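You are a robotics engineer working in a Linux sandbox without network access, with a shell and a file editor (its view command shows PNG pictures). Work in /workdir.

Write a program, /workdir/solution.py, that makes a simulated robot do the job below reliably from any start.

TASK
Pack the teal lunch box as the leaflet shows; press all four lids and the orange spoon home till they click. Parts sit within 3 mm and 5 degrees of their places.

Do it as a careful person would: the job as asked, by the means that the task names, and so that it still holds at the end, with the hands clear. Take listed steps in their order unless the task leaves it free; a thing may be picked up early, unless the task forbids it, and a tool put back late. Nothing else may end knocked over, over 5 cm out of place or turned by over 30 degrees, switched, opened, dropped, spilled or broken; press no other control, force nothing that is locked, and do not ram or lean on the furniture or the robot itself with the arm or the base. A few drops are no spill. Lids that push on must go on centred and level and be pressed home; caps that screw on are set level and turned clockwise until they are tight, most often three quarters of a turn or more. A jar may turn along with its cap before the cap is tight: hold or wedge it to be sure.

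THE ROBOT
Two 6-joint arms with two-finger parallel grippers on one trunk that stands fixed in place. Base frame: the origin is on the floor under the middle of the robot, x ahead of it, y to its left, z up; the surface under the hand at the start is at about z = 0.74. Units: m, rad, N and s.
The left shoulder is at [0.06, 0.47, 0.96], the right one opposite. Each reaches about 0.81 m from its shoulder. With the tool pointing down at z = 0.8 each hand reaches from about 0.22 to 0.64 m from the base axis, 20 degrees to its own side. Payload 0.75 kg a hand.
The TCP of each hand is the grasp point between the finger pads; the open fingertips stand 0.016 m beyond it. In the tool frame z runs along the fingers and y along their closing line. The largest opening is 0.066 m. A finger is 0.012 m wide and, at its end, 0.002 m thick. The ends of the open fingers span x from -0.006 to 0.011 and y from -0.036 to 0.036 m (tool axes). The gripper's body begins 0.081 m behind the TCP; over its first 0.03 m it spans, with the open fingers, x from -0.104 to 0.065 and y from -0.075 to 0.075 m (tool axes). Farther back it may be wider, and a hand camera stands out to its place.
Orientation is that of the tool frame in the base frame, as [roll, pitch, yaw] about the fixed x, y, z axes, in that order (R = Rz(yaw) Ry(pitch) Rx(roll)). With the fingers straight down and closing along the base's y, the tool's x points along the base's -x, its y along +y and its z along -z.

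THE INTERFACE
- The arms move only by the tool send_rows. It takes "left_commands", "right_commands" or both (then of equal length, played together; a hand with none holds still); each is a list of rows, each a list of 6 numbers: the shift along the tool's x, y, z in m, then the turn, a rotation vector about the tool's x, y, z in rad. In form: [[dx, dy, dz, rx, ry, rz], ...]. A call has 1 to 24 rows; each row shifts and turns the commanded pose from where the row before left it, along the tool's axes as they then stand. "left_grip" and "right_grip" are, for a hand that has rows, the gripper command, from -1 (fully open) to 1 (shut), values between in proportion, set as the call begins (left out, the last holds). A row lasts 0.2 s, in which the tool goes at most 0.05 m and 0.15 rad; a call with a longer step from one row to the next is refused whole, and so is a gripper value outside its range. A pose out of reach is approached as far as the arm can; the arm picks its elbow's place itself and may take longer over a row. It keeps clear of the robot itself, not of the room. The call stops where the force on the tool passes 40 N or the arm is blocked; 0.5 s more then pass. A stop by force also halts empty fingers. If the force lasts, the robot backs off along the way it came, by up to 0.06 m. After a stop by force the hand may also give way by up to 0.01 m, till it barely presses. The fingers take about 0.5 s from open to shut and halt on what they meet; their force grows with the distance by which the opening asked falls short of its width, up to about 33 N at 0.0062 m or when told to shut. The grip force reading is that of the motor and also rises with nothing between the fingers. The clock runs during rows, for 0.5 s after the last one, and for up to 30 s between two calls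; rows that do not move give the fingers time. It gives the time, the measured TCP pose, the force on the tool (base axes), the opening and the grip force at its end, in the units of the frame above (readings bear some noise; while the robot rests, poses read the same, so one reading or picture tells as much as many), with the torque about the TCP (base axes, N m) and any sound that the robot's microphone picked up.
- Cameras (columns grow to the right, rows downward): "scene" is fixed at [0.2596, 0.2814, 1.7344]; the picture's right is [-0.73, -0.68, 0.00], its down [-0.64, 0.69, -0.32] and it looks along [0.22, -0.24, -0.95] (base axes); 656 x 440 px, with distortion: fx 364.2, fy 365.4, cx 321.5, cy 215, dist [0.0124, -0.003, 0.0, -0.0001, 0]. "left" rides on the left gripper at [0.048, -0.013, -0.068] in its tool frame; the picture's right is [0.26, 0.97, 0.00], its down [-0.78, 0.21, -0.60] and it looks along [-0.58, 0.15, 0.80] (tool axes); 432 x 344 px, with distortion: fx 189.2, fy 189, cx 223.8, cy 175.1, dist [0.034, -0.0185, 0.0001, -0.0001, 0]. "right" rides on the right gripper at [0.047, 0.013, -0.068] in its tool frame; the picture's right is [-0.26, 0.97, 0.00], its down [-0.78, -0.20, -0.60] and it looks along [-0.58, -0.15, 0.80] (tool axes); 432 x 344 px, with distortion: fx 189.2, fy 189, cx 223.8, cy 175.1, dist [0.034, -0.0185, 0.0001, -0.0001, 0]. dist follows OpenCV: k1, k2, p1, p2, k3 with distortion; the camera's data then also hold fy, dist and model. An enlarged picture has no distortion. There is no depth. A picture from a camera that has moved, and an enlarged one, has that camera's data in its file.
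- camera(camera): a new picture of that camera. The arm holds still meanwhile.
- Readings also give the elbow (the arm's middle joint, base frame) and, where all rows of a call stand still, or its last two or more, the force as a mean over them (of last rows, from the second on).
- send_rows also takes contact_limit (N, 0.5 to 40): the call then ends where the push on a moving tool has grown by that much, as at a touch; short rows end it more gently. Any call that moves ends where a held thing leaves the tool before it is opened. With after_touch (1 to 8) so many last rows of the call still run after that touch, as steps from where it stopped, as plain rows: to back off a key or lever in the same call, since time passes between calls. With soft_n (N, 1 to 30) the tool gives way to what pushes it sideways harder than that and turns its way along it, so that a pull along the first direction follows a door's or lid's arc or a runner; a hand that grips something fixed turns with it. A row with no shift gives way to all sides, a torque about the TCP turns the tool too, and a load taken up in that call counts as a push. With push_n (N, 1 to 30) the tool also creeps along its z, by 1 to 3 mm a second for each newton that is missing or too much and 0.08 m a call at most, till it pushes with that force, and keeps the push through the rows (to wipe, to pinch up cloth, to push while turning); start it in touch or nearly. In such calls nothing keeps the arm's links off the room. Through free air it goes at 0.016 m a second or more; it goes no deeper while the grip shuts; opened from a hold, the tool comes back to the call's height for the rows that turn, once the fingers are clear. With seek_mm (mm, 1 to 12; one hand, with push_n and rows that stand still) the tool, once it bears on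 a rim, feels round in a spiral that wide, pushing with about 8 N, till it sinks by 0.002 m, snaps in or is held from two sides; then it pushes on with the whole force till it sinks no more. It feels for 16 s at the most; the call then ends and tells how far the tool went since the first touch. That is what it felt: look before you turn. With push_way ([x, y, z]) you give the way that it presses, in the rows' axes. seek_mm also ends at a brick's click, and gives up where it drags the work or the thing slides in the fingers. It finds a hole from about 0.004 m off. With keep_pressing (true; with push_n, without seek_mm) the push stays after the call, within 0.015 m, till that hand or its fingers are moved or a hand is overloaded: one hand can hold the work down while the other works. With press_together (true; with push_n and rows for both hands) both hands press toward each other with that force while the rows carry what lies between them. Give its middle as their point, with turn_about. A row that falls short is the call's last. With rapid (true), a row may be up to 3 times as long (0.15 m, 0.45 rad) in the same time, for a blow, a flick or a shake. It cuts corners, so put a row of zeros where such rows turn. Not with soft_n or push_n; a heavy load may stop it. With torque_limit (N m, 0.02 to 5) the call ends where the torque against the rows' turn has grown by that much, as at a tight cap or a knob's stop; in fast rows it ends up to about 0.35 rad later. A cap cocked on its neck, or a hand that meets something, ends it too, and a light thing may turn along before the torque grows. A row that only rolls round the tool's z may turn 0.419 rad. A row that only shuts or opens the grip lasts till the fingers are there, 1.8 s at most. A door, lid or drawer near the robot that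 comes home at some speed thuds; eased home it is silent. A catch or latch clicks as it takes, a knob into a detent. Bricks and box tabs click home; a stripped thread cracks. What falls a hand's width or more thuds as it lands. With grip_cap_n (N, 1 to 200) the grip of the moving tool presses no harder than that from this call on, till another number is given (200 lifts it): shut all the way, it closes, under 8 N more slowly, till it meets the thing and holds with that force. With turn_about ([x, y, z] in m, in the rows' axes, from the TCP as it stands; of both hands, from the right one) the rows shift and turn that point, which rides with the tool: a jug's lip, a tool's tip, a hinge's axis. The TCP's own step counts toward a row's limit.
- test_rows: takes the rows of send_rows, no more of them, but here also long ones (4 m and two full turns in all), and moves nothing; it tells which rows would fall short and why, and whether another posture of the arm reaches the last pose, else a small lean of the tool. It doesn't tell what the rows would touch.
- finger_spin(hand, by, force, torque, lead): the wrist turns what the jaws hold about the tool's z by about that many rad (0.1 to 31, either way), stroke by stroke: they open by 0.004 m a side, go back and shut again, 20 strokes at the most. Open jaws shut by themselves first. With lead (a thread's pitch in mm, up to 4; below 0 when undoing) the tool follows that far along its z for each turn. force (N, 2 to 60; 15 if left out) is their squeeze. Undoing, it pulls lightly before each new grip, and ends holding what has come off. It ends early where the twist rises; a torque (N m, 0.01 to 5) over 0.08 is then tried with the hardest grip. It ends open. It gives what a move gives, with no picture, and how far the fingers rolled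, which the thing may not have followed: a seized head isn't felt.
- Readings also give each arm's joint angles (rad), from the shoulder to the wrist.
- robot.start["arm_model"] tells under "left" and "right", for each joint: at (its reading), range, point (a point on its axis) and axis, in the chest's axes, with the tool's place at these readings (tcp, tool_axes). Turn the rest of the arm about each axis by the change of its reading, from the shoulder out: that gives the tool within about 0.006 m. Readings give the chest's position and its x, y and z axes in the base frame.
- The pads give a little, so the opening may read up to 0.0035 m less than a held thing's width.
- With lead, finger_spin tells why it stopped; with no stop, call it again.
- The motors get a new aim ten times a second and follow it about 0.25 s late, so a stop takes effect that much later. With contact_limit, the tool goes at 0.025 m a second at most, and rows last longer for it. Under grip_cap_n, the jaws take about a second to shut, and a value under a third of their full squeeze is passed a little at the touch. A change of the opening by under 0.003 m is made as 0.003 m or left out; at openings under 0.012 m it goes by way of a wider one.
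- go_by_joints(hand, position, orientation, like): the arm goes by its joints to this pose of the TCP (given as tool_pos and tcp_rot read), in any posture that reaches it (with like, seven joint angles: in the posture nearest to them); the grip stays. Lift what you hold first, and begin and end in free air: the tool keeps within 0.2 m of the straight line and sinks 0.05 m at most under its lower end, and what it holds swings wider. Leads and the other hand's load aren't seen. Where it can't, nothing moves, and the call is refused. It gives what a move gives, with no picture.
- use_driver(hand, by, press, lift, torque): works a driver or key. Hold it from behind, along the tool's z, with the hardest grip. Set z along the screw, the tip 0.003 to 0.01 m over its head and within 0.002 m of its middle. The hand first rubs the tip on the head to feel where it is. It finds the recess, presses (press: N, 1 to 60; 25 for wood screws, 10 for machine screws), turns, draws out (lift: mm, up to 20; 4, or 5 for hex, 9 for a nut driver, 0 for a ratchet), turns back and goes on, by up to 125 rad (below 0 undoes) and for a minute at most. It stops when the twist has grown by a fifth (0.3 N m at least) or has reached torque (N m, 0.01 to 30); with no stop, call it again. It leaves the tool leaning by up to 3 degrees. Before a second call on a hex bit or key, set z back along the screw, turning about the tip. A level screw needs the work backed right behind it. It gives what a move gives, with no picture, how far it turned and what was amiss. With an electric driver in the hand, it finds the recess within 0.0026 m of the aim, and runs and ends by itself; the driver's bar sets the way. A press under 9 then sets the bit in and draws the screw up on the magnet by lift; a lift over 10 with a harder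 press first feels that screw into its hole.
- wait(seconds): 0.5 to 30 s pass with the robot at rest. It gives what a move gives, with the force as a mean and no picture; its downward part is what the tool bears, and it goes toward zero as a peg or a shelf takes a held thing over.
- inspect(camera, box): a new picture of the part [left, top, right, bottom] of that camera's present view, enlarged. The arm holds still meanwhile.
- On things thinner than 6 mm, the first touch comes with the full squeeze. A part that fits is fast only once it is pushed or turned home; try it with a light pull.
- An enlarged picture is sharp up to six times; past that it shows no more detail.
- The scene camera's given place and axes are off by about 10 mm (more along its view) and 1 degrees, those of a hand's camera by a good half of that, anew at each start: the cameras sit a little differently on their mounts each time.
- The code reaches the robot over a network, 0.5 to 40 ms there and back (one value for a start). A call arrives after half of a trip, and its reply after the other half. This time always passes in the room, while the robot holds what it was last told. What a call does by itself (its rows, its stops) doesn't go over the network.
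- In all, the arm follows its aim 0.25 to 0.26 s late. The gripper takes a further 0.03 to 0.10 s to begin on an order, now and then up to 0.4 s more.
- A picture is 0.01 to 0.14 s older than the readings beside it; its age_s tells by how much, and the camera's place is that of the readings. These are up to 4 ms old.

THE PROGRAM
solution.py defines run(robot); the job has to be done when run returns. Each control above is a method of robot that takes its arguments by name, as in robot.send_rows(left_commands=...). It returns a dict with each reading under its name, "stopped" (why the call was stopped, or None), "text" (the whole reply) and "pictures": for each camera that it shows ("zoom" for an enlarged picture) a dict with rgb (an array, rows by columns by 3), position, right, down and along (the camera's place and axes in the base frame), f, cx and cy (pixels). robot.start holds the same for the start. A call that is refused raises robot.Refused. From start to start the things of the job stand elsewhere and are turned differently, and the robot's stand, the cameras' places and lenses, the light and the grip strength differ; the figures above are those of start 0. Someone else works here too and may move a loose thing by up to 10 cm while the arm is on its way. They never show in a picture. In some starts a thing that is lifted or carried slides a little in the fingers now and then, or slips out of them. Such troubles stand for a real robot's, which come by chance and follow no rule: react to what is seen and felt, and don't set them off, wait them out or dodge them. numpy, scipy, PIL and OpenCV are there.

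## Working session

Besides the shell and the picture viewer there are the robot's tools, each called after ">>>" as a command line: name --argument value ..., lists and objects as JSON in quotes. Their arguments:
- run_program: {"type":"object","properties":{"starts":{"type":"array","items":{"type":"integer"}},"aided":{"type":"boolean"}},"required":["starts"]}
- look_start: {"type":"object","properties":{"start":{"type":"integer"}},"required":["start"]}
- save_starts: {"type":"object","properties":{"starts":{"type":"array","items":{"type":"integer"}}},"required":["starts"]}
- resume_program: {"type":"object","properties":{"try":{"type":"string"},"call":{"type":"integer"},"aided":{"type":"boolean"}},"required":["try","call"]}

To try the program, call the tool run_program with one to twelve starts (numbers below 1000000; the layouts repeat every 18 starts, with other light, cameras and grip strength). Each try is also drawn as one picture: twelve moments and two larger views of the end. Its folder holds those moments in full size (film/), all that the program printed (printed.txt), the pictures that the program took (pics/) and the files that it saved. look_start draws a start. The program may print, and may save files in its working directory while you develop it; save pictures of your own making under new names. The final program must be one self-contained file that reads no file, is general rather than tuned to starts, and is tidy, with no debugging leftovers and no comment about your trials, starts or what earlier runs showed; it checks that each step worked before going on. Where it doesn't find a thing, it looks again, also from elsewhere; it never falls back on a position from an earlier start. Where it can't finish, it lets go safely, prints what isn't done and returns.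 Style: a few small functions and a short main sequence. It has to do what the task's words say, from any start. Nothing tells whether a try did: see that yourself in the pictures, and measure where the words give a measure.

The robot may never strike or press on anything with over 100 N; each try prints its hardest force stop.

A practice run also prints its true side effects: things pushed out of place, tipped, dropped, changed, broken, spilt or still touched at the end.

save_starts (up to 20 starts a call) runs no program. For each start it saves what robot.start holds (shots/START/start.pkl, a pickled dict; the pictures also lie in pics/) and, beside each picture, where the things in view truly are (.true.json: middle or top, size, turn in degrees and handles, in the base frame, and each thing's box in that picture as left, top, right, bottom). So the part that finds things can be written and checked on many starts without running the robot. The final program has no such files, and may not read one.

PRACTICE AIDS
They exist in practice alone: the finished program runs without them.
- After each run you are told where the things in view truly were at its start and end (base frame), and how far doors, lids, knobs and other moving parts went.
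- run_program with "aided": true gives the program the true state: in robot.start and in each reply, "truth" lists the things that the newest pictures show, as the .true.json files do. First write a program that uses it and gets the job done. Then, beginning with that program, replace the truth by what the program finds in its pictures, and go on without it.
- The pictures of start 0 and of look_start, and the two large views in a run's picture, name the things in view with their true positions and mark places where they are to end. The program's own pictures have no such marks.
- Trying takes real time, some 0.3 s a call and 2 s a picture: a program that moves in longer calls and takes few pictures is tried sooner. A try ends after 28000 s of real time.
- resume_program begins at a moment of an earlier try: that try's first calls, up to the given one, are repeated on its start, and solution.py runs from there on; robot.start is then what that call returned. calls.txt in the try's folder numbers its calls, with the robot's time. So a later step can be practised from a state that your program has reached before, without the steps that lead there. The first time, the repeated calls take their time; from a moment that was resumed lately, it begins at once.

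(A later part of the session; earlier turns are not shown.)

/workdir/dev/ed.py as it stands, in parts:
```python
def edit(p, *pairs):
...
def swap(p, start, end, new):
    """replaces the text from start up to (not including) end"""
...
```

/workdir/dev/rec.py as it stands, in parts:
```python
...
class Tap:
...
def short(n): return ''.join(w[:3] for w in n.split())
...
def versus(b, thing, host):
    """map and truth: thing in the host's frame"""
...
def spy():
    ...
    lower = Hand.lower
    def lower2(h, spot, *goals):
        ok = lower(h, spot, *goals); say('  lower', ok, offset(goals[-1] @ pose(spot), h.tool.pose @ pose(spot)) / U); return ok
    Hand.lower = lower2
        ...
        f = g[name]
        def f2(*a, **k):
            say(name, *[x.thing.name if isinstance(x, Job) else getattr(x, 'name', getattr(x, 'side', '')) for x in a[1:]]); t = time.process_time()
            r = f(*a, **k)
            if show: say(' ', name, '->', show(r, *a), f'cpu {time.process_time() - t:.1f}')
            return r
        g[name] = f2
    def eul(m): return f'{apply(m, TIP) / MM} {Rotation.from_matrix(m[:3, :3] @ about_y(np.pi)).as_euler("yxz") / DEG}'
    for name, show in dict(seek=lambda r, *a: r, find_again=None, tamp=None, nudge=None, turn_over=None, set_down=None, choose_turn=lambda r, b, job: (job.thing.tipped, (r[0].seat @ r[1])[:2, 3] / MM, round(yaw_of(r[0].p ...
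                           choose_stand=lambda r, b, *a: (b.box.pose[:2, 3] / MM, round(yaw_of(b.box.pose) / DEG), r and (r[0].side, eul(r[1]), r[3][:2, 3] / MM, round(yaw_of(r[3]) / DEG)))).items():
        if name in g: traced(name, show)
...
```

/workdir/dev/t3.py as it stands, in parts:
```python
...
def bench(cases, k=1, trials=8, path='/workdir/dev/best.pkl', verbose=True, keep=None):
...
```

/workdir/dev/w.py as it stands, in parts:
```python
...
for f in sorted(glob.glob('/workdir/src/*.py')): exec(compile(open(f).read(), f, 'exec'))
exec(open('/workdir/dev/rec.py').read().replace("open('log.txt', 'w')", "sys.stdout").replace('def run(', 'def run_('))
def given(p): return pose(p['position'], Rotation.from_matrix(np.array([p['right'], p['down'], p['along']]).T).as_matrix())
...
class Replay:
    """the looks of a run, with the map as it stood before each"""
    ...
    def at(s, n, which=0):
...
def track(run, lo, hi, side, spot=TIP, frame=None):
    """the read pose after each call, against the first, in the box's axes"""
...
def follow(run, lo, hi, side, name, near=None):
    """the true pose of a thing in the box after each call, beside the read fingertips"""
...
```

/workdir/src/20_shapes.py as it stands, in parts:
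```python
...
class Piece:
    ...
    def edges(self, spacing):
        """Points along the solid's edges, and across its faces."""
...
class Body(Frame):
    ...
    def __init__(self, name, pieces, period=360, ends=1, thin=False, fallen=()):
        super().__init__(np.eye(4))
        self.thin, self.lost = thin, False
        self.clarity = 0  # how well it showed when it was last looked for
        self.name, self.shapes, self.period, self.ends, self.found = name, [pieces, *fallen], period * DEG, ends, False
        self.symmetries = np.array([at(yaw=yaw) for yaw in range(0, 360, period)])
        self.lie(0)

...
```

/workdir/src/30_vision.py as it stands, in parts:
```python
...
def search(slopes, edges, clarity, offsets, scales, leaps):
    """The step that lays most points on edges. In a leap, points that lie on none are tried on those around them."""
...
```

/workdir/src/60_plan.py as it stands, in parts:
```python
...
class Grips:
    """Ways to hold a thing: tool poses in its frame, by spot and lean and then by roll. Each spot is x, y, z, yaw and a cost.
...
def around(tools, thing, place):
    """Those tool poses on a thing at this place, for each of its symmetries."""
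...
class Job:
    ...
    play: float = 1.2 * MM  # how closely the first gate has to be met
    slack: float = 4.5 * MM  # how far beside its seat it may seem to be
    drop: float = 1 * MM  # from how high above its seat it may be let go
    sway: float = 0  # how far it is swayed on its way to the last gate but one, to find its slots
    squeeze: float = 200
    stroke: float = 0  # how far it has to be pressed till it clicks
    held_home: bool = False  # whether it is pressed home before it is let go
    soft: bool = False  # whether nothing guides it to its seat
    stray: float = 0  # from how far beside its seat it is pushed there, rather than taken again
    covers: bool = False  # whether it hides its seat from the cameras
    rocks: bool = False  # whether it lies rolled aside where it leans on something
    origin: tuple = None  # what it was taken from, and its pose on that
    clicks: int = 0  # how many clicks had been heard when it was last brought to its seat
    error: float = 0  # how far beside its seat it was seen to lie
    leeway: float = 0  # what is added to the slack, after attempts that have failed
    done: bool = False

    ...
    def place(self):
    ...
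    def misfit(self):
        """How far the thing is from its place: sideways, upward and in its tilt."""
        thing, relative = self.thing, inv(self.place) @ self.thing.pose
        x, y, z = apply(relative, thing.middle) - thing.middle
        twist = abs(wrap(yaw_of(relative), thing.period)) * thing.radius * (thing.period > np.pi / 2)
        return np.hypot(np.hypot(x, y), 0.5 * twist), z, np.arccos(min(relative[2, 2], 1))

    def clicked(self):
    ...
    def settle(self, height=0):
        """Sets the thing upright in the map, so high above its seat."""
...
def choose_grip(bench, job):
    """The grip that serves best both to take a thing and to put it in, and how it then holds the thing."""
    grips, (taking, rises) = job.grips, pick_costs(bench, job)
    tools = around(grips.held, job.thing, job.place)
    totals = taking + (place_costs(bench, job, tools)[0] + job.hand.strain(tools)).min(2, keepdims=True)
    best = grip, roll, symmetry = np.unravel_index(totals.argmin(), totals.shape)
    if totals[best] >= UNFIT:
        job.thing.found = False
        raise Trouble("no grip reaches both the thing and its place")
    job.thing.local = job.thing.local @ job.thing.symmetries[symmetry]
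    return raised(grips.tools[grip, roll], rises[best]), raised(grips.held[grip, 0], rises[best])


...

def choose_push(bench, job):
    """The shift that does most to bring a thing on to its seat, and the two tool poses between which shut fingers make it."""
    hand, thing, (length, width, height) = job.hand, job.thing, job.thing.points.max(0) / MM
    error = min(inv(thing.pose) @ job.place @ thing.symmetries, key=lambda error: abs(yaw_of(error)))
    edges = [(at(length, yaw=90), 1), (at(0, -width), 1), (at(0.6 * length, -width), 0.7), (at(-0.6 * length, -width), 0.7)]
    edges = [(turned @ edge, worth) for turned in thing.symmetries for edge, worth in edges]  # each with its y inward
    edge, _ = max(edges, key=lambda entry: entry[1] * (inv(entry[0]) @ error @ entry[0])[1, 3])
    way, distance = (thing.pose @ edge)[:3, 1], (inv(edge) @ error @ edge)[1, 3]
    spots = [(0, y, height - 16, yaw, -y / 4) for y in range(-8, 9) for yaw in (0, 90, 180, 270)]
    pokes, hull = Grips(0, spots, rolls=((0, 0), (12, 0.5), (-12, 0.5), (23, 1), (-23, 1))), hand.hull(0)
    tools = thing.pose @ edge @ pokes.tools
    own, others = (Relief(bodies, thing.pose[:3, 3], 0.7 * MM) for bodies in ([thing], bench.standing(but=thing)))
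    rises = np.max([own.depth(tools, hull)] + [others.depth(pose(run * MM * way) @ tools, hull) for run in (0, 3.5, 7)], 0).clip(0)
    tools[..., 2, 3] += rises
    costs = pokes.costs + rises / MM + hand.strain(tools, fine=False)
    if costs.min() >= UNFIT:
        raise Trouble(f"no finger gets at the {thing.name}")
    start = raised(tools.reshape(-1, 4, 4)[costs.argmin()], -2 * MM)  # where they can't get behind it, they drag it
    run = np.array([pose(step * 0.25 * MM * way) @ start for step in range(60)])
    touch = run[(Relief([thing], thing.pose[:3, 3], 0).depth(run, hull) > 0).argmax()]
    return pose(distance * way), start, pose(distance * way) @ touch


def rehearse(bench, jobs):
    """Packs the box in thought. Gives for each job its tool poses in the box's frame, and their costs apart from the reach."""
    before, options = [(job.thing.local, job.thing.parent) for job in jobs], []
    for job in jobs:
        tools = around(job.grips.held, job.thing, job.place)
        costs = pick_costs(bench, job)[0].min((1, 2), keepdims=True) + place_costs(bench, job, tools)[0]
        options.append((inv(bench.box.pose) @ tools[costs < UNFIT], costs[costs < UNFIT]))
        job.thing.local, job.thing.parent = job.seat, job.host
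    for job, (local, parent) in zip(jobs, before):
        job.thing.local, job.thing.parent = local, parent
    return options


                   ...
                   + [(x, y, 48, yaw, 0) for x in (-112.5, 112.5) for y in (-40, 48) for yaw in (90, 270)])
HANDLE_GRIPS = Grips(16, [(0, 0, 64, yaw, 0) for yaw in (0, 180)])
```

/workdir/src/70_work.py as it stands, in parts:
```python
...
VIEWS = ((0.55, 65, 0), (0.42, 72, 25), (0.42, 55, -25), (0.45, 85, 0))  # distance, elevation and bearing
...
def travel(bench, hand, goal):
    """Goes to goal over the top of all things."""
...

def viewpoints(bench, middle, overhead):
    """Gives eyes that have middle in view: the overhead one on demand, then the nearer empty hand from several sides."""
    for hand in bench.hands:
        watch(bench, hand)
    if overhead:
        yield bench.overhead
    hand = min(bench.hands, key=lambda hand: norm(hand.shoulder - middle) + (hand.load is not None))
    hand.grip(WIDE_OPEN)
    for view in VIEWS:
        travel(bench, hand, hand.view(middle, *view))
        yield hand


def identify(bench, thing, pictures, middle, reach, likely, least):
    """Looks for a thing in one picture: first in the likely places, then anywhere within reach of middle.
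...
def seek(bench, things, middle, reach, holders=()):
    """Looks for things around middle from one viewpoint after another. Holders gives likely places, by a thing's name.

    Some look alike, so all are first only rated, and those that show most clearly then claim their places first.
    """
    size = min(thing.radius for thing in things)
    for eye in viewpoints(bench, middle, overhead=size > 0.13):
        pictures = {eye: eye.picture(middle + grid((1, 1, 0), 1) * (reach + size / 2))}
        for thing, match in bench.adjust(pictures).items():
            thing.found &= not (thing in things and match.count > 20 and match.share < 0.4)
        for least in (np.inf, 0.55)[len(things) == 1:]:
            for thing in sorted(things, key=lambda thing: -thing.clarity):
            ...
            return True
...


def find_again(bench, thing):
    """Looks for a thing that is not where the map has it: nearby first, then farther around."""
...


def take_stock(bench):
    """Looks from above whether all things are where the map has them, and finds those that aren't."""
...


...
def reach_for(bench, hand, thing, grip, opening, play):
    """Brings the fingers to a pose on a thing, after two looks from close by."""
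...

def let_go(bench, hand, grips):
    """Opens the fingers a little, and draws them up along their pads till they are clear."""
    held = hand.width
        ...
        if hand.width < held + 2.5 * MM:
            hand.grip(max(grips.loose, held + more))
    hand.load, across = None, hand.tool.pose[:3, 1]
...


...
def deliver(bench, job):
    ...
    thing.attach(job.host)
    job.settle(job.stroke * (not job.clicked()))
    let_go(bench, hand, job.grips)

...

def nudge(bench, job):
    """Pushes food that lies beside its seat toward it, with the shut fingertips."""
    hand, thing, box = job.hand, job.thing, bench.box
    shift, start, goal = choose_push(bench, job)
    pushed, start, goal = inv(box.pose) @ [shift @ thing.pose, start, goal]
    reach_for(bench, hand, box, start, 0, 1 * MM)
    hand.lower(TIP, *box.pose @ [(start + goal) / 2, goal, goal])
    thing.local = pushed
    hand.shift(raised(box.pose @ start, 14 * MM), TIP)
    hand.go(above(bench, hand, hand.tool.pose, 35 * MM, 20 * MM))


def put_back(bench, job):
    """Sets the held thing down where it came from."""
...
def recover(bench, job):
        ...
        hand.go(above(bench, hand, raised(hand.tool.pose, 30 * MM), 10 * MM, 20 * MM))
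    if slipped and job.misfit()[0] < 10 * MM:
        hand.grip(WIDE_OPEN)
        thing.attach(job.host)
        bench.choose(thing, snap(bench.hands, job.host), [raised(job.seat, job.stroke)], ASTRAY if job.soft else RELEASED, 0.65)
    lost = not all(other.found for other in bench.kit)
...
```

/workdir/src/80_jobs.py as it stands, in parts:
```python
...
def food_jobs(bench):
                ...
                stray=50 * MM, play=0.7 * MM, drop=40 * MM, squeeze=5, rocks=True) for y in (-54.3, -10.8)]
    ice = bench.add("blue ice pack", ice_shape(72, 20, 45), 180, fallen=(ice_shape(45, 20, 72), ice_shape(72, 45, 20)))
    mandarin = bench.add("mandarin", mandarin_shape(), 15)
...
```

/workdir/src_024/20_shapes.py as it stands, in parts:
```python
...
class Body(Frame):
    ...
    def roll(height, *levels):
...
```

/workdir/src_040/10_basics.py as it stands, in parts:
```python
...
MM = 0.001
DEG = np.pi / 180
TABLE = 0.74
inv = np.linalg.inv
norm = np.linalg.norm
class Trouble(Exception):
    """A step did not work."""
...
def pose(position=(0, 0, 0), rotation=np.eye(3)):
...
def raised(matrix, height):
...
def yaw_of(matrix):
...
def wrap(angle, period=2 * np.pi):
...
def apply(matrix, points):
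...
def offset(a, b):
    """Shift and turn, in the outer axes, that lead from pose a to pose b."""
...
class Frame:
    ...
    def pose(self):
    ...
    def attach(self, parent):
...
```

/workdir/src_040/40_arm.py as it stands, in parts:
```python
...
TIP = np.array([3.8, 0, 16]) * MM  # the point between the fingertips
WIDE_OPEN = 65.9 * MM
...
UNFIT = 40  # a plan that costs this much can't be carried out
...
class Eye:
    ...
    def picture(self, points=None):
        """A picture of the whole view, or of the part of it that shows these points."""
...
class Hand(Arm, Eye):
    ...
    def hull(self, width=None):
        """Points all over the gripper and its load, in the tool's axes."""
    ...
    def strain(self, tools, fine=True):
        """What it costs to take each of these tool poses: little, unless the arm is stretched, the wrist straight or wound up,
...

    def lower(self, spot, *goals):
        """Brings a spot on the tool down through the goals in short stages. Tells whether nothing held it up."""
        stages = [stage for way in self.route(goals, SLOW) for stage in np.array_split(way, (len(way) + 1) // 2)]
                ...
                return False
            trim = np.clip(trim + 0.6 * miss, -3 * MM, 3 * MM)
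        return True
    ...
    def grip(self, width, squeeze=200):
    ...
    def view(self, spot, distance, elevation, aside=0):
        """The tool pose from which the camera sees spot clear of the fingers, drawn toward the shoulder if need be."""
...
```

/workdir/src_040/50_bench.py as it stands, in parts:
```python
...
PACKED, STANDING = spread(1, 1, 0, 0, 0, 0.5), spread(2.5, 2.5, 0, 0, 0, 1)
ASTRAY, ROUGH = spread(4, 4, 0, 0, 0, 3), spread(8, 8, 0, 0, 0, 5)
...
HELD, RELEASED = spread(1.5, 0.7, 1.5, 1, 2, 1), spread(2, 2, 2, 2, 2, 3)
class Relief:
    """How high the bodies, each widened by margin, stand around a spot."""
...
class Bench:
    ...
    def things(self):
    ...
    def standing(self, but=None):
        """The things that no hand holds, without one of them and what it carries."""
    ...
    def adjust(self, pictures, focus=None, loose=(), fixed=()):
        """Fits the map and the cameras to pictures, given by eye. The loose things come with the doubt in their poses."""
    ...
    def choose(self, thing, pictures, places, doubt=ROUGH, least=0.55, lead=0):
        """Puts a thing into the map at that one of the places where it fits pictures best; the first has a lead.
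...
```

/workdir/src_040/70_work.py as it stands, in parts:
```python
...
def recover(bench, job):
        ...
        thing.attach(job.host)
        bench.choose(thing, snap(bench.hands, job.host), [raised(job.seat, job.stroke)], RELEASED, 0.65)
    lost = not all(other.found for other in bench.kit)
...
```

```bash
cd /workdir; for s in 150 156 159; do echo "== $s"; ./lg 042_start$s -q | awk '/FAULT tip/{f=1} /fetch mandarin/{f=0} f' | grep -vE "take_stock|choose_turn blue|choose_stand|^[0-9]+ (fetch|nudge|choose_push blue|put_back|turn_over)" | sed -E 's/blue ice pack/ice/g; s/cpu.*//; s/array//g' | cut -c1-140 | head -42; done
```

```text
== 150
836 FAULT tip ice
839 TROUBLE ice: slipped (made)
847 find_again ice
854 choose_turn -> (2, ([-40, 20]), 29) 
854 choose_grip -> ('[-20 0 6.8] [-35 0 0]', '[-35 0 0]') 
867 lower True [0.5 -0.2 0.1 -0.4 0.1 -0.4]
886 lower False [1 -0.8 8.7 1 -0.2 -0.1]
888 set_down ice
903 lower False [0.5 -0.9 9.5 0.3 -0.4 -0.3]
913 lower True [-0.2 -0.8 0.3 0.5 0.6 -0.9]
916 TROUBLE ice: the ice did not go down on to its seat
924 find_again ice
931 choose_grip -> ('[0 0 37] [0 0 0]', '.] [0 0 0]') 
941 lower True [1 -1.1 0.3 -0.5 -0.3 0.8]
943 FAULT offset [-3 -1.2] 0
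962 lower True [0.5 0.7 -0.7 0.7 0.4 0.5]
973 END ice [1.7 0 0] done true [21.8 -34.9 -3] yaw -90 tilt [180] map-true [0.7 0.7 0.9]
== 156
554 FAULT tip ice
557 TROUBLE ice: slipped (made)
565 find_again ice
572 choose_turn -> (2, ([-40, 20]), 119) 
572 choose_grip -> ('[-20 0 6.8] [35 0 180]', '[35 0 180]') 
582 lower True [0 0.8 -0.5 -0.8 0.6 0.3]
600 lower False [0 0 8.5 -0.7 0.1 0.5]
602 set_down ice
616 lower False [0.5 -0.2 10.2 0.3 0 -0.3]
626 lower True [2.8 1.3 2.4 -0.2 0.3 0.6]
629 TROUBLE ice: the ice did not go down on to its seat
637 find_again ice
644 choose_turn -> (1, ([-40, 20]), -91) 
644 choose_grip -> ('[-6.5 0 58.8] [-35 0 0]', '[-35 0 0]') 
656 lower True [0.6 -0.4 0.9 0.1 0.2 0]
675 lower False [1.1 0.1 8 0.5 -0.7 0.2]
677 set_down ice
695 lower False [0.8 -0.4 8.1 0.6 -0.5 0.5]
705 lower True [-0.2 -1.6 0.7 0.8 0.6 -0.6]
708 TROUBLE ice: the ice did not go down on to its seat
716 find_again ice
723 choose_grip -> ('[0 0 37] [0 0 0]', '.] [0 0 0]') 
733 lower True [0.6 -0.3 -0.5 0.1 -0.5 0.9]
735 FAULT offset [3.8 1.5] 0
752 lower True [-0.5 -0.6 0 0.1 -0.2 -0.4]
763 END ice [3.6 0 0] true [21.5 -29.4 -3] yaw 89 tilt [0] map-true [0.9 0.4 0.9]
763 choose_push -> (([-0.1, -3.5, 0]), '[22.8 -1 47.4] [-12 0 -0.8]', ([22.7, -4.5, 47.4])) 
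773 lower True [1 -0.7 3.2 -0.3 -0.6 -0.6]
776 lower True [3.5 -0.1 3.3 -0.3 -0.8 -0.7]
784 END ice [3.2 0 0] true [21.5 -29.4 -3] yaw 89 tilt [0] map-true [1.1 0 0.9]
784 choose_push -> (([0, -3.1, 0]), '[22.9 -1.4 47.4] [-12 0 -0.7]', ([22.9 , -4.5, 47.4])) 
795 lower True [0.4 -3 4 -0.6 0 -0.3]
798 lower True [2.8 0.2 4 -0.4 -0.2 -0.1]
806 END ice [3.6 0 0] true [21.5 -29.4 -3] yaw 87 tilt [0] map-true [0.7 0.4 0.9]
806 choose_push -> (([-0.2, -3.5, 0]), '[23.6 -1.1 47.4] [-12 0 -3]', ([23.5, -4.6, 47.4])) 
821 lower True [-0.3 -1.7 4.1 -0.4 0.1 -0.4]
824 lower True [3 -0.3 3.6 -0.4 -0.1 -0.3]
832 END ice [4.4 0 0] true [20.5 -28.4 -3] yaw 84 tilt [0] map-true [0.8 -0.2 0.9]
832 choose_push -> (([-0.4, -4, 0]), '[23.9 -0.6 47.4] [-12 0 -5.3]', ([23.6, -4.7, 47.4])) 
842 lower True [0.2 -0.8 3.6 -0.4 0 -0.2]
845 lower True [4.1 -0.9 3.8 -0.7 -0.1 0]
853 END ice [4.3 0 0] true [20.5 -29.4 -3] yaw 84 tilt [0] map-true [0.8 0.7 0.9]
== 159
1249 FAULT tip ice
1252 TROUBLE ice: slipped (made)
1260 find_again ice
1267 choose_turn -> (2, ([-40, 20]), 122) 
1267 choose_grip -> ('[-20 0 6.8] [35 0 180]', '[35 0 180]') 
1278 lower True [-0.4 -0.2 0.1 -0.3 0.1 0]
1296 lower False [-0.2 0.7 10.4 -0.3 0.5 -0.2]
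1298 set_down ice
1314 lower False [1.4 -0.4 10 -0.6 0.2 0]
1324 lower True [2.8 0.9 1.6 -0.2 0.5 0.6]
1327 TROUBLE ice: the ice did not go down on to its seat
1335 find_again ice
1342 choose_turn -> (1, ([40, 20]), 62) 
1342 choose_grip -> ('[-6.5 0 58.8] [35 0 180]', '[35 0 180]') 
1351 lower True [-0.7 -0.9 1.2 0.4 0.4 -0.1]
1358 SLID [-8.4 0.1 -1.9 0.3 -17.8 0.5]
1358 set_down ice
1373 lower False [1.7 -2.2 10.1 -0.5 -0.8 -0.4]
1383 lower True [-1.1 -0.7 0.8 0.5 0.5 -0.4]
1386 TROUBLE ice: the ice has slid in the fingers
1394 find_again ice
1401 choose_grip -> ('[0 0 37] [0 0 0]', '.] [0 0 0]') 
1414 lower True [-0.3 -0.1 0.6 0.3 -0.1 -0.6]
1416 FAULT offset [4.6 1] 0
1424 SLID [6.5 -0.6 -5.7 -1.5 6.2 -1.7]
1424 TROUBLE ice: the ice has slid in the fingers
1442 lower True [-1.1 -1.1 -0.2 0.1 0.3 -0.3]
1449 lower False [2.7 -3.6 37.1 -2.5 -1.8 -0.3]
1451 TROUBLE ice: the ice did not go down on to its seat
1470 lower True [-0.9 -0.3 -0.7 -0.1 0.2 -0.3]
1480 lower True [-0.9 -0.4 -0.2 -0.2 0.1 -0.3]
1491 END ice [1.1 0 0] done true [22.7 -32.1 -3] yaw -91 tilt [0] map-true [0.1 0.4 0.9]
```

```bash
cd /workdir; ./lg 042_start150 315 395 -v | cut -c1-170 | grep -v "in hand"; sed -n 70,90p dev/w.py; ./p <<'EOF'
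from w import *
track('042_start150', 326, 337, 'left')
follow('042_start150', 326, 340, 'left', 'foil burrito')
EOF
```

```text
315 look l [-0.1 -0.8 1.2 0.2 -0.5 -1] tealunbox:.71/112 foibur:.63/43 foibur:.50/10
315 END foil burrito [6.8 0 0] true [-55.8 -47 -7] yaw -0 tilt [2, 2] map-true [0.8 -0.8 0.4]
315 nudge foil burrito
315 choose_push foil burrito
315 choose_push -> (array([0.1, -6.5, 0]), '[-55.3 -25.1 22.5] [0 0 0.7]', array([-55.2, -32.1, 22.5])) cpu 0.4
316 grip l 65.9 -> 65.5 0.1
318 swoop travel l [-0.8 0.8 -0.5 0.1 0.1 0.1]
319 look l [0 0.3 0.5 0 0.1 -0.1] tealunbox:.70/121 foibur:.84/52
321 swoop 2 [-0.4 0.6 -1.1 -2.5 -1.4 0.6] dq [7.2 -13.2 4.8]
322 look l [0.3 0.4 0.1 0.1 0 0.2] tealunbox:.68/99 foibur:.87/59
324 swoop 2 [-0.4 -1.6 1.4 -2.9 -1.5 0.8] dq [10 -11.9 8.7]
326 swoop 2 [1.3 -1.5 0.2 -2.2 -2 0.2] dq [-5.7 -5.4 7.5]
327 swoop 1 [0.2 -0.5 1.8 -2.4 -2.1 0.2] dq [-5.8 -13.1 9]
328 grip l 0 -> 0 22.9
332 lower True [0.4 0.5 0.5 0.1 -0.5 0.1]
335 lower True [2.5 0.4 2.2 0.1 -0.6 -0.3]
338 grip l 65.9 -> 66.1 0
340 look l [0 -0.9 -0.2 -0.1 0 0.1] r [0 0.5 -0.4 0 -0.1 0] tealunbox:.72/258 foibur:.74/78
342 swoop travel l [-2 1.8 0 0 0.3 -0.1]
343 look l [0 -1.4 0.5 0.1 0.1 0.1] tealunbox:.69/109 foibur:.61/43 foibur:.44/13
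343 END foil burrito [6.7 0 0] true [-55.8 -47 -7] yaw -0 tilt [2, 2] map-true [0.9 -0.8 0.4]
343 nudge foil burrito
343 choose_push foil burrito
343 choose_push -> (array([0, -6.5, 0]), '[-55 -25.1 22.6] [0 0 0.2]', array([-55, -32.4, 22.6])) cpu 0.5
344 grip l 65.9 -> 66.1 0.1
346 swoop travel l [-1.7 1.9 -2.1 0.4 0.5 -0.2]
347 look l [-0.2 -0.6 0.1 0 0 0.1] tealunbox:.69/122 foibur:.86/52
349 swoop 2 [0.7 2.2 -0.9 -1.8 -1.8 0] dq [-6.7 -4.6 2.1]
350 swoop 1 [-0.7 0.8 0.7 -2.2 -1.9 -0.1] dq [-5.5 -12 4.2]
352 swoop 2 [0 -1.5 -0.2 -2.1 -1.8 0] dq [-4 -4.5 5.9]
353 swoop 1 [-0.3 -0.3 0.8 -2.1 -1.9 0] dq [-6.5 -4.8 6.2]
354 look l [0.4 0.5 -0.2 0 0 0.2] tealunbox:.68/99 foibur:.86/59
355 grip l 0 -> 0 22.8
359 lower True [0.8 0.2 -0.6 0.3 -0.2 0.2]
362 lower True [2.2 -0.1 2.2 0.5 -0.2 -0.4]
365 grip l 65.9 -> 65.8 0
367 look l [-0.2 -0.6 0 0 0 0] r [-0.1 0.1 -0.3 0 -0.1 0] tealunbox:.73/270 foibur:.77/79
369 swoop travel l [-3.1 1.1 0.2 0.4 0.4 -0.1]
370 look l [-0.1 0.3 -0.4 0 -0.1 -0.1] tealunbox:.70/110 foibur:.61/43 foibur:.59/13
370 END foil burrito [5.7 0 0] true [-55.9 -48 -7] yaw -0 tilt [2, 2] map-true [0.9 -0.8 0.4]
370 nudge foil burrito
370 choose_push foil burrito
370 choose_push -> (array([0, -5.5, 0]), '[-55 -26.1 22.6] [0 0 0.2]', array([-55, -32.4, 22.6])) cpu 0.5
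371 grip l 65.9 -> 65.8 0
373 swoop travel l [-1.3 2.6 -0.7 0.3 0.2 -0.1]
374 look l [0.3 0.1 -0.1 0 0 0] tealunbox:.72/125 foibur:.84/52
376 swoop 2 [-0.4 -0.6 -0.6 -2.4 -1.4 0.4] dq [7 -5.8 2.2]
377 look l [0.2 0.5 -0.1 0 0.1 0.2] tealunbox:.70/99 foibur:.86/59
378 grip l 0 -> 0 20.7
382 lower True [-0.5 -0.2 0.5 -0.5 0 0.9]
385 lower True [2.4 2.1 1 -0.2 0.2 0.5]
388 grip l 65.9 -> 66.1 0
390 look l [0 -0.8 0.4 0 0 0] r [0 0.4 -0.5 0 -0.1 0] tealunbox:.74/261 foibur:.75/76
392 swoop travel l [-1.1 2.2 -0.6 0.3 0.5 0]
393 look l [-0.4 -0.1 0.2 -0.1 0 0] tealunbox:.70/110 foibur:.62/43 foibur:.59/13
393 END foil burrito [5.9 0 0] true [-56.9 -49 -7] yaw 1 tilt [2, 2] map-true [1.4 0.1 0.4]
393 nudge foil burrito
393 choose_push foil burrito
393 choose_push -> (array([0.1, -5.4, 0]), '[-55.8 -26.2 22.5] [0 0 0.7]', array([-55.7, -32.1, 22.5])) cpu 0.4
394 grip l 65.9 -> 66.1 0
        nm, kw, r, _ = L[i]; T = r.get('truth') or []
        box = next((x for x in T if x['name'] == 'teal lunch box'), box)
        if i < lo - 1 or nm != 'send_rows': continue
        B = flat(*box['centre'][:2], TABLE, box['yaw'] * DEG); A = B[:3, :3]
        tip = apply(pose(r[side + '_tool_pos'], Rotation.from_euler('xyz', r[side + '_tcp_rot']).as_matrix()), TIP)
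        if first is None: first = tip
        c = sorted((x for x in T if x['name'] == name), key=lambda x: norm(tip[:2] - x['centre'][:2]))[:1]
        print(i + 1, len(kw.get(side + '_commands', [])), 'tip', (tip - first) @ A / MM, 'w %.1f' % (r[side + '_grip_width'] / MM), 'F', np.array(r[side + '_force']) @ A, *[f"thing {apply(inv(B), x['centre']) / MM} {x['yaw'] - box['yaw']:.0f} t{x.get('tilt')}" for x in c], 'box', box['centre'][:2])
def joints(run, lo, hi, side):
    """commanded and read joints, call by call"""
    R = Replay(run); e = max((x for x in R.S if x[0] <= lo), key=lambda x: x[0]); n = e[0]; b = R.at(n, -1)[0]; h = getattr(b, side); cmd = h.command; q0 = h.q; print('trim', (h.trim * 1000).round().astype(int).tolist(), 'q', q0)
    for i in range(n, hi):
        nm, kw, r, _ = R.L[i]
        if side + '_commands' not in kw: continue
        for row in kw[side + '_commands']: cmd = cmd @ pose(row[:3], turn(row[3:]))
        Arm.note(h, r)
        if i >= lo - 1: print(i + 1, len(kw[side + '_commands']), 'aim', np.round((h.solve(cmd) - q0) * 1000).astype(int), 'q', np.round((h.q - q0) * 1000).astype(int), 'aim-q', np.round((h.solve(cmd) - h.q) * 1000).astype(int), apply(h.read, TIP) / MM)
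326 send 14 [0. 0. 0.] [0. 0. 0.] dq [0 0 0 0 0 0] F [-3.3 -2.4  0.5] 65.5 
327 send 17 [-1.   -1.09  1.6 ] [ 0.14 -0.22  0.03] dq [  0 -10  13   0  -8   1] F [-2.1 -2.7  1. ] 65.5 
328 send 3 [-0.78 -0.5   0.3 ] [ 0.02  0.07 -0.08] dq [ 0 -3  4 -1 -1 -1] F [-2.1 -1.  -0.6] 0.0 
329 send 2 [ 0.36 -0.02 -9.36] [-0.33  0.44 -0.08] dq [ 0 23 -9  0 -4 -1] F [-2.6 -2.   1.1] 0.0 
330 send 2 [ -0.85  -0.98 -19.9 ] [-0.99  1.31 -0.05] dq [  0  49 -20   0  -1   0] F [-3.7 -2.1 -0.1] 0.0 
331 send 2 [ -1.59  -1.89 -29.08] [-1.44  1.79 -0.04] dq [  0  70 -26   2  -5  -1] F [-3.5 -2.6  0.8] 0.0 
332 send 1 [ -1.99  -0.91 -33.5 ] [-1.5   2.27 -0.04] dq [  0  84 -36  -3  -1   1] F [-3.7 -1.6  1. ] 0.0 
333 send 4 [ -1.85  -2.47 -33.5 ] [-1.37  2.22 -0.2 ] dq [  3  80 -28  -5  -7   3] F [ 3.9  4.8 -1.5] 0.0 
334 send 1 [ -1.84  -5.28 -31.87] [-1.45  2.33 -0.45] dq [  8  73 -21  -5  -5   3] F [4.3 3.3 0.3] 0.0 
335 send 1 [ -1.8   -5.82 -31.82] [-1.41  2.25 -0.49] dq [  9  71 -17  -5  -8   3] F [2.7 4.5 1. ] 0.0 
336 send 4 [ -2.32  -3.29 -21.12] [-1.25  1.68  0.02] dq [  2  49 -15   0   2   3] F [ 2.5  1.8 -0.8] 0.0 
337 send 8 [-2.66 -3.05  9.29] [-1.14  1.66  0.05] dq [  2  -5 -27   2  67  -3] F [-0.8  0.  -2. ] 0.0 
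326 14 tip [0. 0. 0.] w 65.5 F [-3.34 -2.34  0.5 ] thing [-55.83 -47.03  22.  ] 0 t2 box [0.405, 0.02]
327 17 tip [-1.15 -1.15  1.69] w 65.5 F [-2.15 -2.66  1.  ] thing [-55.83 -47.03  22.  ] 0 t2 box [0.405, 0.02]
328 3 tip [-1.   -0.57  0.3 ] w 0.0 F [-2.12 -0.96 -0.6 ] thing [-55.83 -47.03  22.  ] 0 t2 box [0.405, 0.02]
329 2 tip [ 0.08 -0.19 -9.28] w 0.0 F [-2.63 -1.95  1.1 ] thing [-55.83 -47.03  22.  ] 0 t2 box [0.405, 0.02]
330 2 tip [ -1.07  -1.15 -19.95] w 0.0 F [-3.74 -2.04 -0.1 ] thing [-55.83 -47.03  22.  ] 0 t2 box [0.405, 0.02]
331 2 tip [ -1.73  -1.87 -29.02] w 0.0 F [-3.54 -2.54  0.8 ] thing [-55.83 -47.03  22.  ] 0 t2 box [0.405, 0.02]
332 1 tip [ -2.04  -0.79 -33.49] w 0.0 F [-3.73 -1.54  1.  ] thing [-55.83 -47.03  22.  ] 0 t2 box [0.405, 0.02]
333 4 tip [ -2.24  -2.52 -33.29] w 0.0 F [ 3.98  4.73 -1.5 ] thing [-55.85 -48.03  22.  ] 0 t2 box [0.405, 0.02]
334 1 tip [ -2.12  -5.53 -31.69] w 0.0 F [4.36 3.22 0.3 ] thing [-55.88 -50.03  22.  ] 0 t8 box [0.405, 0.02]
335 1 tip [ -2.09  -5.84 -31.69] w 0.0 F [2.78 4.45 1.  ] thing [-55.88 -50.03  22.  ] 0 t8 box [0.405, 0.02]
336 4 tip [ -2.43  -3.32 -21.02] w 0.0 F [ 2.53  1.76 -0.8 ] thing [-55.83 -47.03  22.  ] 0 t2 box [0.405, 0.02]
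337 8 tip [-2.9  -3.05  9.18] w 0.0 F [-0.8   0.01 -2.  ] thing [-55.83 -47.03  22.  ] 0 t2 box [0.405, 0.02]
338 3 tip [-2.21 -3.21 10.45] w 66.1 F [ 1.2   0.08 -0.7 ] thing [-55.83 -47.03  22.  ] 0 t2 box [0.405, 0.02]
```

```bash
cd /workdir; cp -r src src_042; ./p <<'EOF'
from ed import *
edit('src/60_plan.py',
'''        twist = abs(wrap(yaw_of(relative), thing.period)) * thing.radius * (thing.period > np.pi / 2)
        return np.hypot(np.hypot(x, y), 0.5 * twist), z, np.arccos(min(relative[2, 2], 1))
''','''        twist = abs(wrap(yaw_of(relative), thing.period)) * (thing.period > np.pi / 2)
        beside_slot = (abs(y) + twist * thing.radius) * thing.thin
        return max(norm((x, y, twist * max(thing.radius / 2, 33 * MM))), beside_slot), z, np.arccos(min(relative[2, 2], 1))
''',
'''it is pushed there, rather than taken again''', '''it is dragged there, rather than taken again''')
swap('src/60_plan.py', 'def choose_push(', 'def rehearse(', '''def choose_pinch(bench, job):
    """The best grip on the top of a packed thing for which there is room both where it lies and on its seat.

    Gives the tool's pose at both these places, and the opening with which the fingers get down there.
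    """
    hand, thing, options = job.hand, job.thing, []
    seat = min(job.place @ thing.symmetries, key=lambda place: abs(yaw_of(inv(thing.pose) @ place)))
    relief, skin = Relief(bench.standing(but=thing), seat[:3, 3], 0.7 * MM), thing.pieces[0].edges(2 * MM)
    for upright, cost in zip(PINCHES.tools.reshape(-1, 4, 4), PINCHES.costs.ravel()):
        points = apply(inv(upright), skin) - TIP
        _, across, down = points[np.abs(points[:, 0]) < 6 * MM].T
        for depth, room in product((4, 6, 8, 10, 13), (3, 5, 8)):
            between = across[down < down.min() + depth * MM]
            tool = upright @ pose((0, (between.min() + between.max()) / 2, down.min() + depth * MM))
            tools, width = np.array([around(tool, thing, place) for place in (thing.pose, seat)]), np.ptp(between)
            blocked = relief.depth(tools, hand.hull(width + room * MM)).max(0).clip(0)
            costs = (1.5 * blocked + 0.6 * (np.ptp(across) - width)) / MM + 12 / depth + 8 / room + hand.strain(tools[0], fine=False)
            options.append((cost + costs.min(), *tools[:, costs.argmin()], width + room * MM))
    cost, *best = min(options, key=lambda option: option[0])
    if cost >= UNFIT:
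        raise Trouble(f"the fingers have no room at the {thing.name}")
    return best


''')
edit('src/60_plan.py', '''HANDLE_GRIPS = Grips(16, [(0, 0, 64, yaw, 0) for yaw in (0, 180)])
''', '''HANDLE_GRIPS = Grips(16, [(0, 0, 64, yaw, 0) for yaw in (0, 180)])
PINCHES = Grips(0, [(0, 0, 30, 0, 0)], (0, 12, 24), [(roll, abs(roll) / 15) for roll in range(-21, 22, 7)])
''')
swap('src/70_work.py', 'def nudge(', 'def put_back(', '''def nudge(bench, job):
    """Pinches the top of food that lies beside its seat, and drags it there."""
    hand, box, (start, goal, opening) = job.hand, bench.box, choose_pinch(bench, job)
    start, goal, dragged = inv(box.pose) @ [start, goal, goal @ inv(start) @ job.thing.pose]
    reach_for(bench, hand, box, start, opening, 1 * MM)
    hand.grip(0, 5)
    hand.lower(TIP, *[hand.tool.pose @ inv(start) @ goal] * 5, urge=6 * MM)
    job.thing.local = dragged
    let_go(bench, hand, opening)


''')
edit('src/70_work.py',
'def let_go(bench, hand, grips):', 'def let_go(bench, hand, opening):',
'hand.grip(max(grips.loose, held + more))', 'hand.grip(max(opening, held + more))',
'''        let_go(bench, hand, grips)
    find_again''', '''        let_go(bench, hand, grips.loose)
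    find_again''',
'''    job.settle(job.stroke * (not job.clicked()))
    let_go(bench, hand, job.grips)''', '''    job.settle(job.stroke * (not job.clicked()))
    let_go(bench, hand, job.grips.loose)''',
'''        job.thing.found = False
        let_go(bench, hand, job.grips)''', '''        job.thing.found = False
        let_go(bench, hand, job.grips.loose)''',
'''    if slipped and job.misfit()[0] < 10 * MM:
''', '''    if slipped and job.misfit()[0] < 10 * MM and not job.soft:
''',
'''[raised(job.seat, job.stroke)], ASTRAY if job.soft else RELEASED, 0.65)''', '''[raised(job.seat, job.stroke)], RELEASED, 0.65)''',
'''def viewpoints(bench, middle, overhead):
    """Gives eyes that have middle in view: the overhead one on demand, then the nearer empty hand from several sides."""''',
'''def viewpoints(bench, middle, overhead, earlier=0):
    """Gives eyes that have middle in view: the overhead one on demand, then the nearer empty hand from several sides.

    After each earlier search it begins with another side.
    """''',
'''    for view in VIEWS:
''', '''    for view in np.roll(VIEWS, earlier, axis=0):
''',
'''viewpoints(bench, middle, overhead=size > 0.13):''', '''viewpoints(bench, middle, overhead=size > 0.13, earlier=max(things[0].lost - 1, 0)):''')
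swap('src/70_work.py', 'def find_again(', 'def take_stock(', '''def look_down(bench, thing, reach, least):
    """Looks for a thing from close above where the map has it: so it shows best in the box, or when it has tipped over."""
    middle = np.r_[thing.pose[:2, 3], TABLE]
    bench.left.grip(WIDE_OPEN)
    travel(bench, bench.left, bench.left.view(middle, 0.24, 88))
    pictures, thing.found = {bench.left: bench.left.picture()}, False
    bench.adjust(pictures)
    identify(bench, thing, pictures, middle, reach, (), least)


def find_again(bench, thing):
    """Looks for a thing that is not where the map has it: nearby first, then farther around."""
    def in_box():
        return (np.abs(inv(bench.box.pose) @ thing.pose)[:2, 3] < (0.11, 0.075)).all()

    thing.attach(None)
    thing.found, thing.lost, middle, yaw = False, thing.lost + 1, np.r_[thing.pose[:2, 3], TABLE], yaw_of(thing.pose)
    if thing.radius < 0.06 and not thing.thin and in_box():
        look_down(bench, thing, 0.05, 0.55)
    if not thing.found and any(seek(bench, [thing], middle, reach) for reach in (0.13, 0.3)) and thing.shapes[1:]:
        look_down(bench, thing, 0.04, 0.45)
    if not thing.found:
        raise Trouble(f"the {thing.name} is not to be found")
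    if (thing.ends > 1 or thing in bench.trays) and np.cos(yaw_of(thing.pose) - yaw) < 0:
        thing.local = thing.local @ at(yaw=180)
    if thing not in [bench.box] + bench.trays:
        thing.attach(bench.box if in_box() else min(bench.trays, key=lambda tray: norm((tray.pose - thing.pose)[:3, 3])))


''')
edit('src/20_shapes.py', '''        self.thin, self.lost = thin, False
''', '''        self.thin = thin
        self.lost = 0  # how often it has had to be searched for again
''')
edit('src/40_arm.py', '''    def lower(self, spot, *goals):
        """Brings a spot on the tool down through the goals in short stages. Tells whether nothing held it up."""''',
'''    def lower(self, spot, *goals, urge=3 * MM):
        """Brings a spot on the tool down through the goals in short stages. Tells whether nothing held it up.

        Where the tool falls behind, its aim is led by up to urge.
        """''', 'trim = np.clip(trim + 0.6 * miss, -3 * MM, 3 * MM)', 'trim = np.clip(trim + 0.6 * miss, -urge, urge)')
s = open('dev/rec.py').read()
a = s.index('choose_push=lambda'); b = s.index('put_back=None')
s = s[:a] + "choose_pinch=lambda r, b, job: (eul(inv(b.box.pose) @ r[0]), (apply(r[1], TIP) - apply(r[0], TIP)) @ b.box.pose[:3, :3] / MM, round(r[2] / MM, 1)), look_down=lambda r, b, t, *a: (t.found, round(t.clarity, 2), t.tipped, offset(np.eye(4), inv(b.box.pose) @ t.pose) / U), " + s[b:]
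s = s.replace('def lower2(h, spot, *goals):', 'def lower2(h, spot, *goals, **k):').replace('ok = lower(h, spot, *goals);', 'ok = lower(h, spot, *goals, **k);')
open('dev/rec.py', 'w').write(s)
EOF
grep -n "let_go" src/*.py; ./p <<'EOF'
from w import *
R = Replay('039_start139'); e = [x for x in R.S if x[1] == 'lunch box lid'][0]
for k, offs in ((9, [(0, 5, 0), (0, -3.5, 0), (-4, 0, 0), (2, 12, 5)]), (10, [(0, -5, 0), (0, 3.5, 0), (4, 0, 0), (2, -3, 3)]), (11, [(5, 0, 0), (0, 4, 0), (-3, -2, 4)]), (12, [(8, 0, 0), (0, -12, 0), (-6, 6, 0)])):
    for o in offs:
        b, jobs, P, f, l = R.at(e[0], -1)
        for j in jobs[9:13]: j.thing.local = j.seat
        for j in jobs[k + 1:13]: j.thing.found = False
        job = jobs[k]; job.thing.local = job.seat @ at(o[0], o[1], 0, o[2]); t = time.time()
        s, g, w = choose_pinch(b, job)
        rel = Relief(b.standing(but=job.thing), job.place[:3, 3], 0)
        print(k, o, eul(inv(b.box.pose) @ s), round(w / MM, 1), 'depth', rel.depth(np.array([s, g]), job.hand.hull(w)) / MM, f'{time.time() - t:.1f}s')
EOF
```

```text
src/70_work.py:183:def let_go(bench, hand, opening):
src/70_work.py:207:        let_go(bench, hand, grips.loose)
src/70_work.py:318:    let_go(bench, hand, job.grips.loose)
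src/70_work.py:364:    let_go(bench, hand, opening)
src/70_work.py:419:        let_go(bench, hand, job.grips.loose)
9 (0, 5, 0) [-53.2  -48.01  28.48] [ -0. -21.  -0.] 40.1 depth [ -4.73 -12.62] 0.1s
9 (0, -3.5, 0) [-53.2  -54.49  33.06] [ -0. -21.  -0.] 38.3 depth [-18.16 -14.2 ] 0.1s
9 (-4, 0, 0) [-57.2  -53.01  28.48] [ -0. -21.  -0.] 40.1 depth [-12.62 -12.62] 0.1s
9 (2, 12, 5) [-50.32 -40.85  29.71] [-12. -21.   5.] 39.4 depth [  0.73 -12.23] 0.1s
10 (0, -5, 0) [-53.34 -16.99  35.8 ] [-12.   7.  -0.] 34.9 depth [-3.41 -3.51] 0.1s
10 (0, 3.5, 0) [-53.2  -10.22  34.81] [-0. 14. -0.] 33.4 depth [-9.96 -5.68] 0.1s
10 (4, 0, 0) [-49.2  -12.15  31.08] [-0. 14. -0.] 35.9 depth [-1.65 -1.65] 0.1s
10 (2, -3, 3) [-51.27 -15.    35.8 ] [-12.   7.   3.] 34.9 depth [-6.39 -3.51] 0.1s
11 (5, 0, 0) [ 22.   -29.91  46.61] [-12.   0.  90.] 28.0 depth [4.68 4.68] 0.1s
11 (0, 4, 0) [ 18.   -34.91  46.61] [-12.   0.  90.] 28.0 depth [-1.68  4.68] 0.1s
11 (-3, -2, 4) [ 24.17 -37.9   46.61] [-12.   0.  94.] 28.0 depth [4.68 4.68] 0.1s
12 (8, 0, 0) [ 84.32 -32.8   29.82] [-12.   0. -15.] 56.2 depth [-2.66 -3.42] 0.7s
12 (0, -12, 0) [ 74.55 -43.85  32.34] [-0. -7. 45.] 50.2 depth [-1.16 -1.16] 0.8s
12 (-6, 6, 0) [ 70.36 -26.5   29.82] [-12.   0.  -0.] 51.2 depth [-3.97 -0.37] 0.8s
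```

```bash
cd /workdir; ./p <<'EOF'
from w import *
import builtins
rng = np.random.default_rng(0)
for s in (148, 149, 151, 154, 155, 156, 158):
    R = Replay(f'042_start{s}'); out = []
    es = [x for x in R.S if x[2] == ['left'] and x[3] == 0 and len(x[4]) == 1]
    ks = {}
    for x in es: ks.setdefault(list(x[4])[0], []).append(x)
    for k, xs in ks.items():
        x = xs[0]; b, jobs, P, f, l = R.at(x[0], -1); t = b.kit[k]
        b.adjust(P, f, l); ref = t.pose
        t.attach(None); t.found = False; t.lost = 1; b.adjust(P)
        identify(b, t, P, np.r_[ref[:2, 3] + rng.uniform(-.01, .01, 2), TABLE], 0.05, (), 0.55)
        e = inv(ref) @ t.pose
        out.append(f'{short(t.name)} {t.found} {t.clarity:.2f} t{t.tipped} {e[:2, 3] / MM} {wrap(yaw_of(e), t.period) / DEG:.0f}')
    builtins.print(s, ' | '.join(out))
EOF
```

```text
148 foibur True 0.92 t0 [-0.02  0.07] -0 | foibur True 0.76 t0 [0.   1.95] -4 | man True 0.78 t0 [-0.02 -0.02] 6
149 foibur True 0.91 t0 [-0.07  0.64] -2 | foibur True 0.68 t0 [-0.15  1.51] -4 | man True 0.88 t0 [0.14 0.09] 0
151 foibur True 0.89 t0 [0.26 0.01] 0 | foibur False 0.55 t0 [0. 0.] 0 | man True 0.68 t0 [ 0.08 -0.12] -6
154 foibur True 0.67 t0 [0.06 0.04] 0 | foibur True 0.84 t0 [ 0.22 -0.07] -0 | man True 0.79 t0 [ 0.03 -0.04] 7
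155 foibur True 0.74 t0 [-0.06  1.2 ] 3 | man True 0.76 t0 [0.45 0.21] -6
156 foibur True 0.79 t0 [-0.14  3.72] -1 | foibur True 0.73 t0 [0.02 0.08] 0 | bluicepac True 0.81 t1 [ 7.18 -0.01] 0 | man True 0.84 t0 [ 0.05 -0.01] -6
158 foibur True 0.67 t0 [-0.11 -0.89] 2 | foibur True 0.66 t0 [ 0.95 -4.12] -0 | man True 0.81 t0 [-0.01  0.06] -2
```

```bash
cd /workdir; cat > /tmp/tg.py <<'EOF'
from w import *
import builtins, re
rng = np.random.default_rng(PART)
res = []
for s in range(148 + PART, 160, 2):
    R = Replay(f'042_start{s}')
    es = [x for x in R.S if x[2] == ['left'] and x[3] == 0 and len(x[4]) == 1 and R.S[0][-1]['names'][list(x[4])[0]] == 'foil burrito']
    for x in [es[i] for i in sorted({0, len(es) // 2, len(es) - 1})]:
        b, jobs, P, f, l = R.at(x[0], -1); t = b.kit[list(x[4])[0]]
        b.adjust(P, f, l); ref = t.local
        def err():
            m = re.search(r'map-true \[(.*?)\]', versus(b, t, b.box)); return np.array(m.group(1).split(), float)[:2] if m else np.full(2, np.nan)
        row = [err()]
        prior = ref @ at(rng.uniform(-3, 3), rng.choice((-1, 1)) * rng.uniform(3, 5), 0, rng.uniform(-3, 3))
        t.local = prior; b.adjust(P, f, l); row.append(err())
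        t0 = time.time(); t.local = prior
        b.choose(t, P, [prior @ at(0, y) for y in (0, -2.5, 2.5, -5, 5)], STANDING, 0); row.append(err()); dt = time.time() - t0
        res.append(np.ravel(row)); builtins.print(s, x[0], *row, f'{t.clarity:.2f} {dt:.1f}s')
builtins.print(np.sqrt(np.nanmean(np.array(res) ** 2, 0)))
EOF
(sed 's/PART/0/g' /tmp/tg.py > /tmp/tg0.py; PYTHONPATH=/workdir/dev OMP_NUM_THREADS=1 python3 /tmp/tg0.py > /tmp/t0.txt 2>&1) & sed 's/PART/1/g' /tmp/tg.py | ./p; wait; cat /tmp/t0.txt; cat src/30_vision.py | sed -n 1,289p | grep -n "def " 
```

```text
149 262 [0.23 1.06] [0.26 1.48] [0.32 0.73] 0.68 0.1s
149 373 [0.57 1.22] [0.43 1.94] [0.43 0.6 ] 0.70 0.1s
149 546 [0.53 4.5 ] [0.46 4.47] [0.52 4.79] 0.73 0.1s
151 260 [-1.27  0.46] [-1.59  0.31] [-1.61  0.19] 0.92 0.1s
151 292 [-0.06 -0.12] [-0.13 -0.07] [-0.38 -0.21] 0.69 0.1s
151 311 [-1.04 -3.65] [-1.07 -8.56] [-1.44 -8.84] 0.59 0.1s
153 277 [-0.15  0.71] [-0.13  0.38] [-0.31  0.12] 0.74 0.1s
153 516 [0.4  0.46] [0.46 0.46] [0.64 0.75] 0.84 0.1s
153 772 [0.02 0.91] [-0.02  0.86] [-0.29  0.66] 0.67 0.1s
155 230 [-0.26  1.02] [-0.2   0.92] [-0.07  1.17] 0.77 0.1s
157 238 [-0.16  0.93] [-0.03  0.86] [0.32 0.68] 0.81 0.1s
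157 469 [-0.24  0.16] [-0.3  -0.17] [-0.56 -0.34] 0.78 0.1s
157 685 [0.31 5.42] [0.53 5.69] [0.61 5.95] 0.70 0.1s
159 949 [-0.26 -1.09] [-0.27 -0.88] [-0.28 -0.64] 0.75 0.1s
159 1058 [-0.35 -0.72] [-0.46 -0.43] [-1.4  -0.13] 0.74 0.1s
159 1237 [-0.    0.03] [-0.42  0.12] [-0.5  -0.04] 0.73 0.1s
[0.5  2.11 0.57 2.91 0.75 2.97]
Traceback (most recent call last):
  File "/tmp/tg0.py", line 1, in <module>
    from w import *
  File "/workdir/dev/w.py", line 4, in <module>
    from sheet import load, pic, mosaic, sheet
  File "/workdir/dev/sheet.py", line 1, in <module>
    import pickle, numpy as np, cv2
ModuleNotFoundError: No module named 'cv2'
16:def likeness(rgb, colour):
37:    def __init__(self, data, camera):
43:    def project(self, points):
48:    def contains(self, pixels):
51:    def likeness(self, colour, x, y):
58:def outline(picture, body, piece, spacing):
85:def trace(picture, bodies, scene, fine=False, spacing=5, crop=True):
102:def tint(picture, body):
111:def contrast(picture, lines, shifts, margin, count):
129:def best_shifts(sights, shifts, margin, usual=np.inf):
131:    def score(width, count):
142:def find_edges(picture, line, reach):
164:def sensitivity(picture, line):
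173:def lever(frame):
187:    def __add__(self, other):
191:    def share(self):
195:    def merit(self):
199:def total(matches, bodies):
206:    def __init__(self, spreads):
210:    def offsets(self):
214:    def slopes(self, sights):
221:    def move(self, steps):
225:    def present(self):
228:    def restore(self, poses):
232:    def undo(self):
236:def surprise(offsets):
241:def settle(slopes, edges, clarity, offsets, trials, scales):
256:def search(slopes, edges, clarity, offsets, scales, leaps):
270:def fit(pictures, bodies, scene, guess, rounds=((6, 0), (4, 0), (2, 0), (2, 0))):
```

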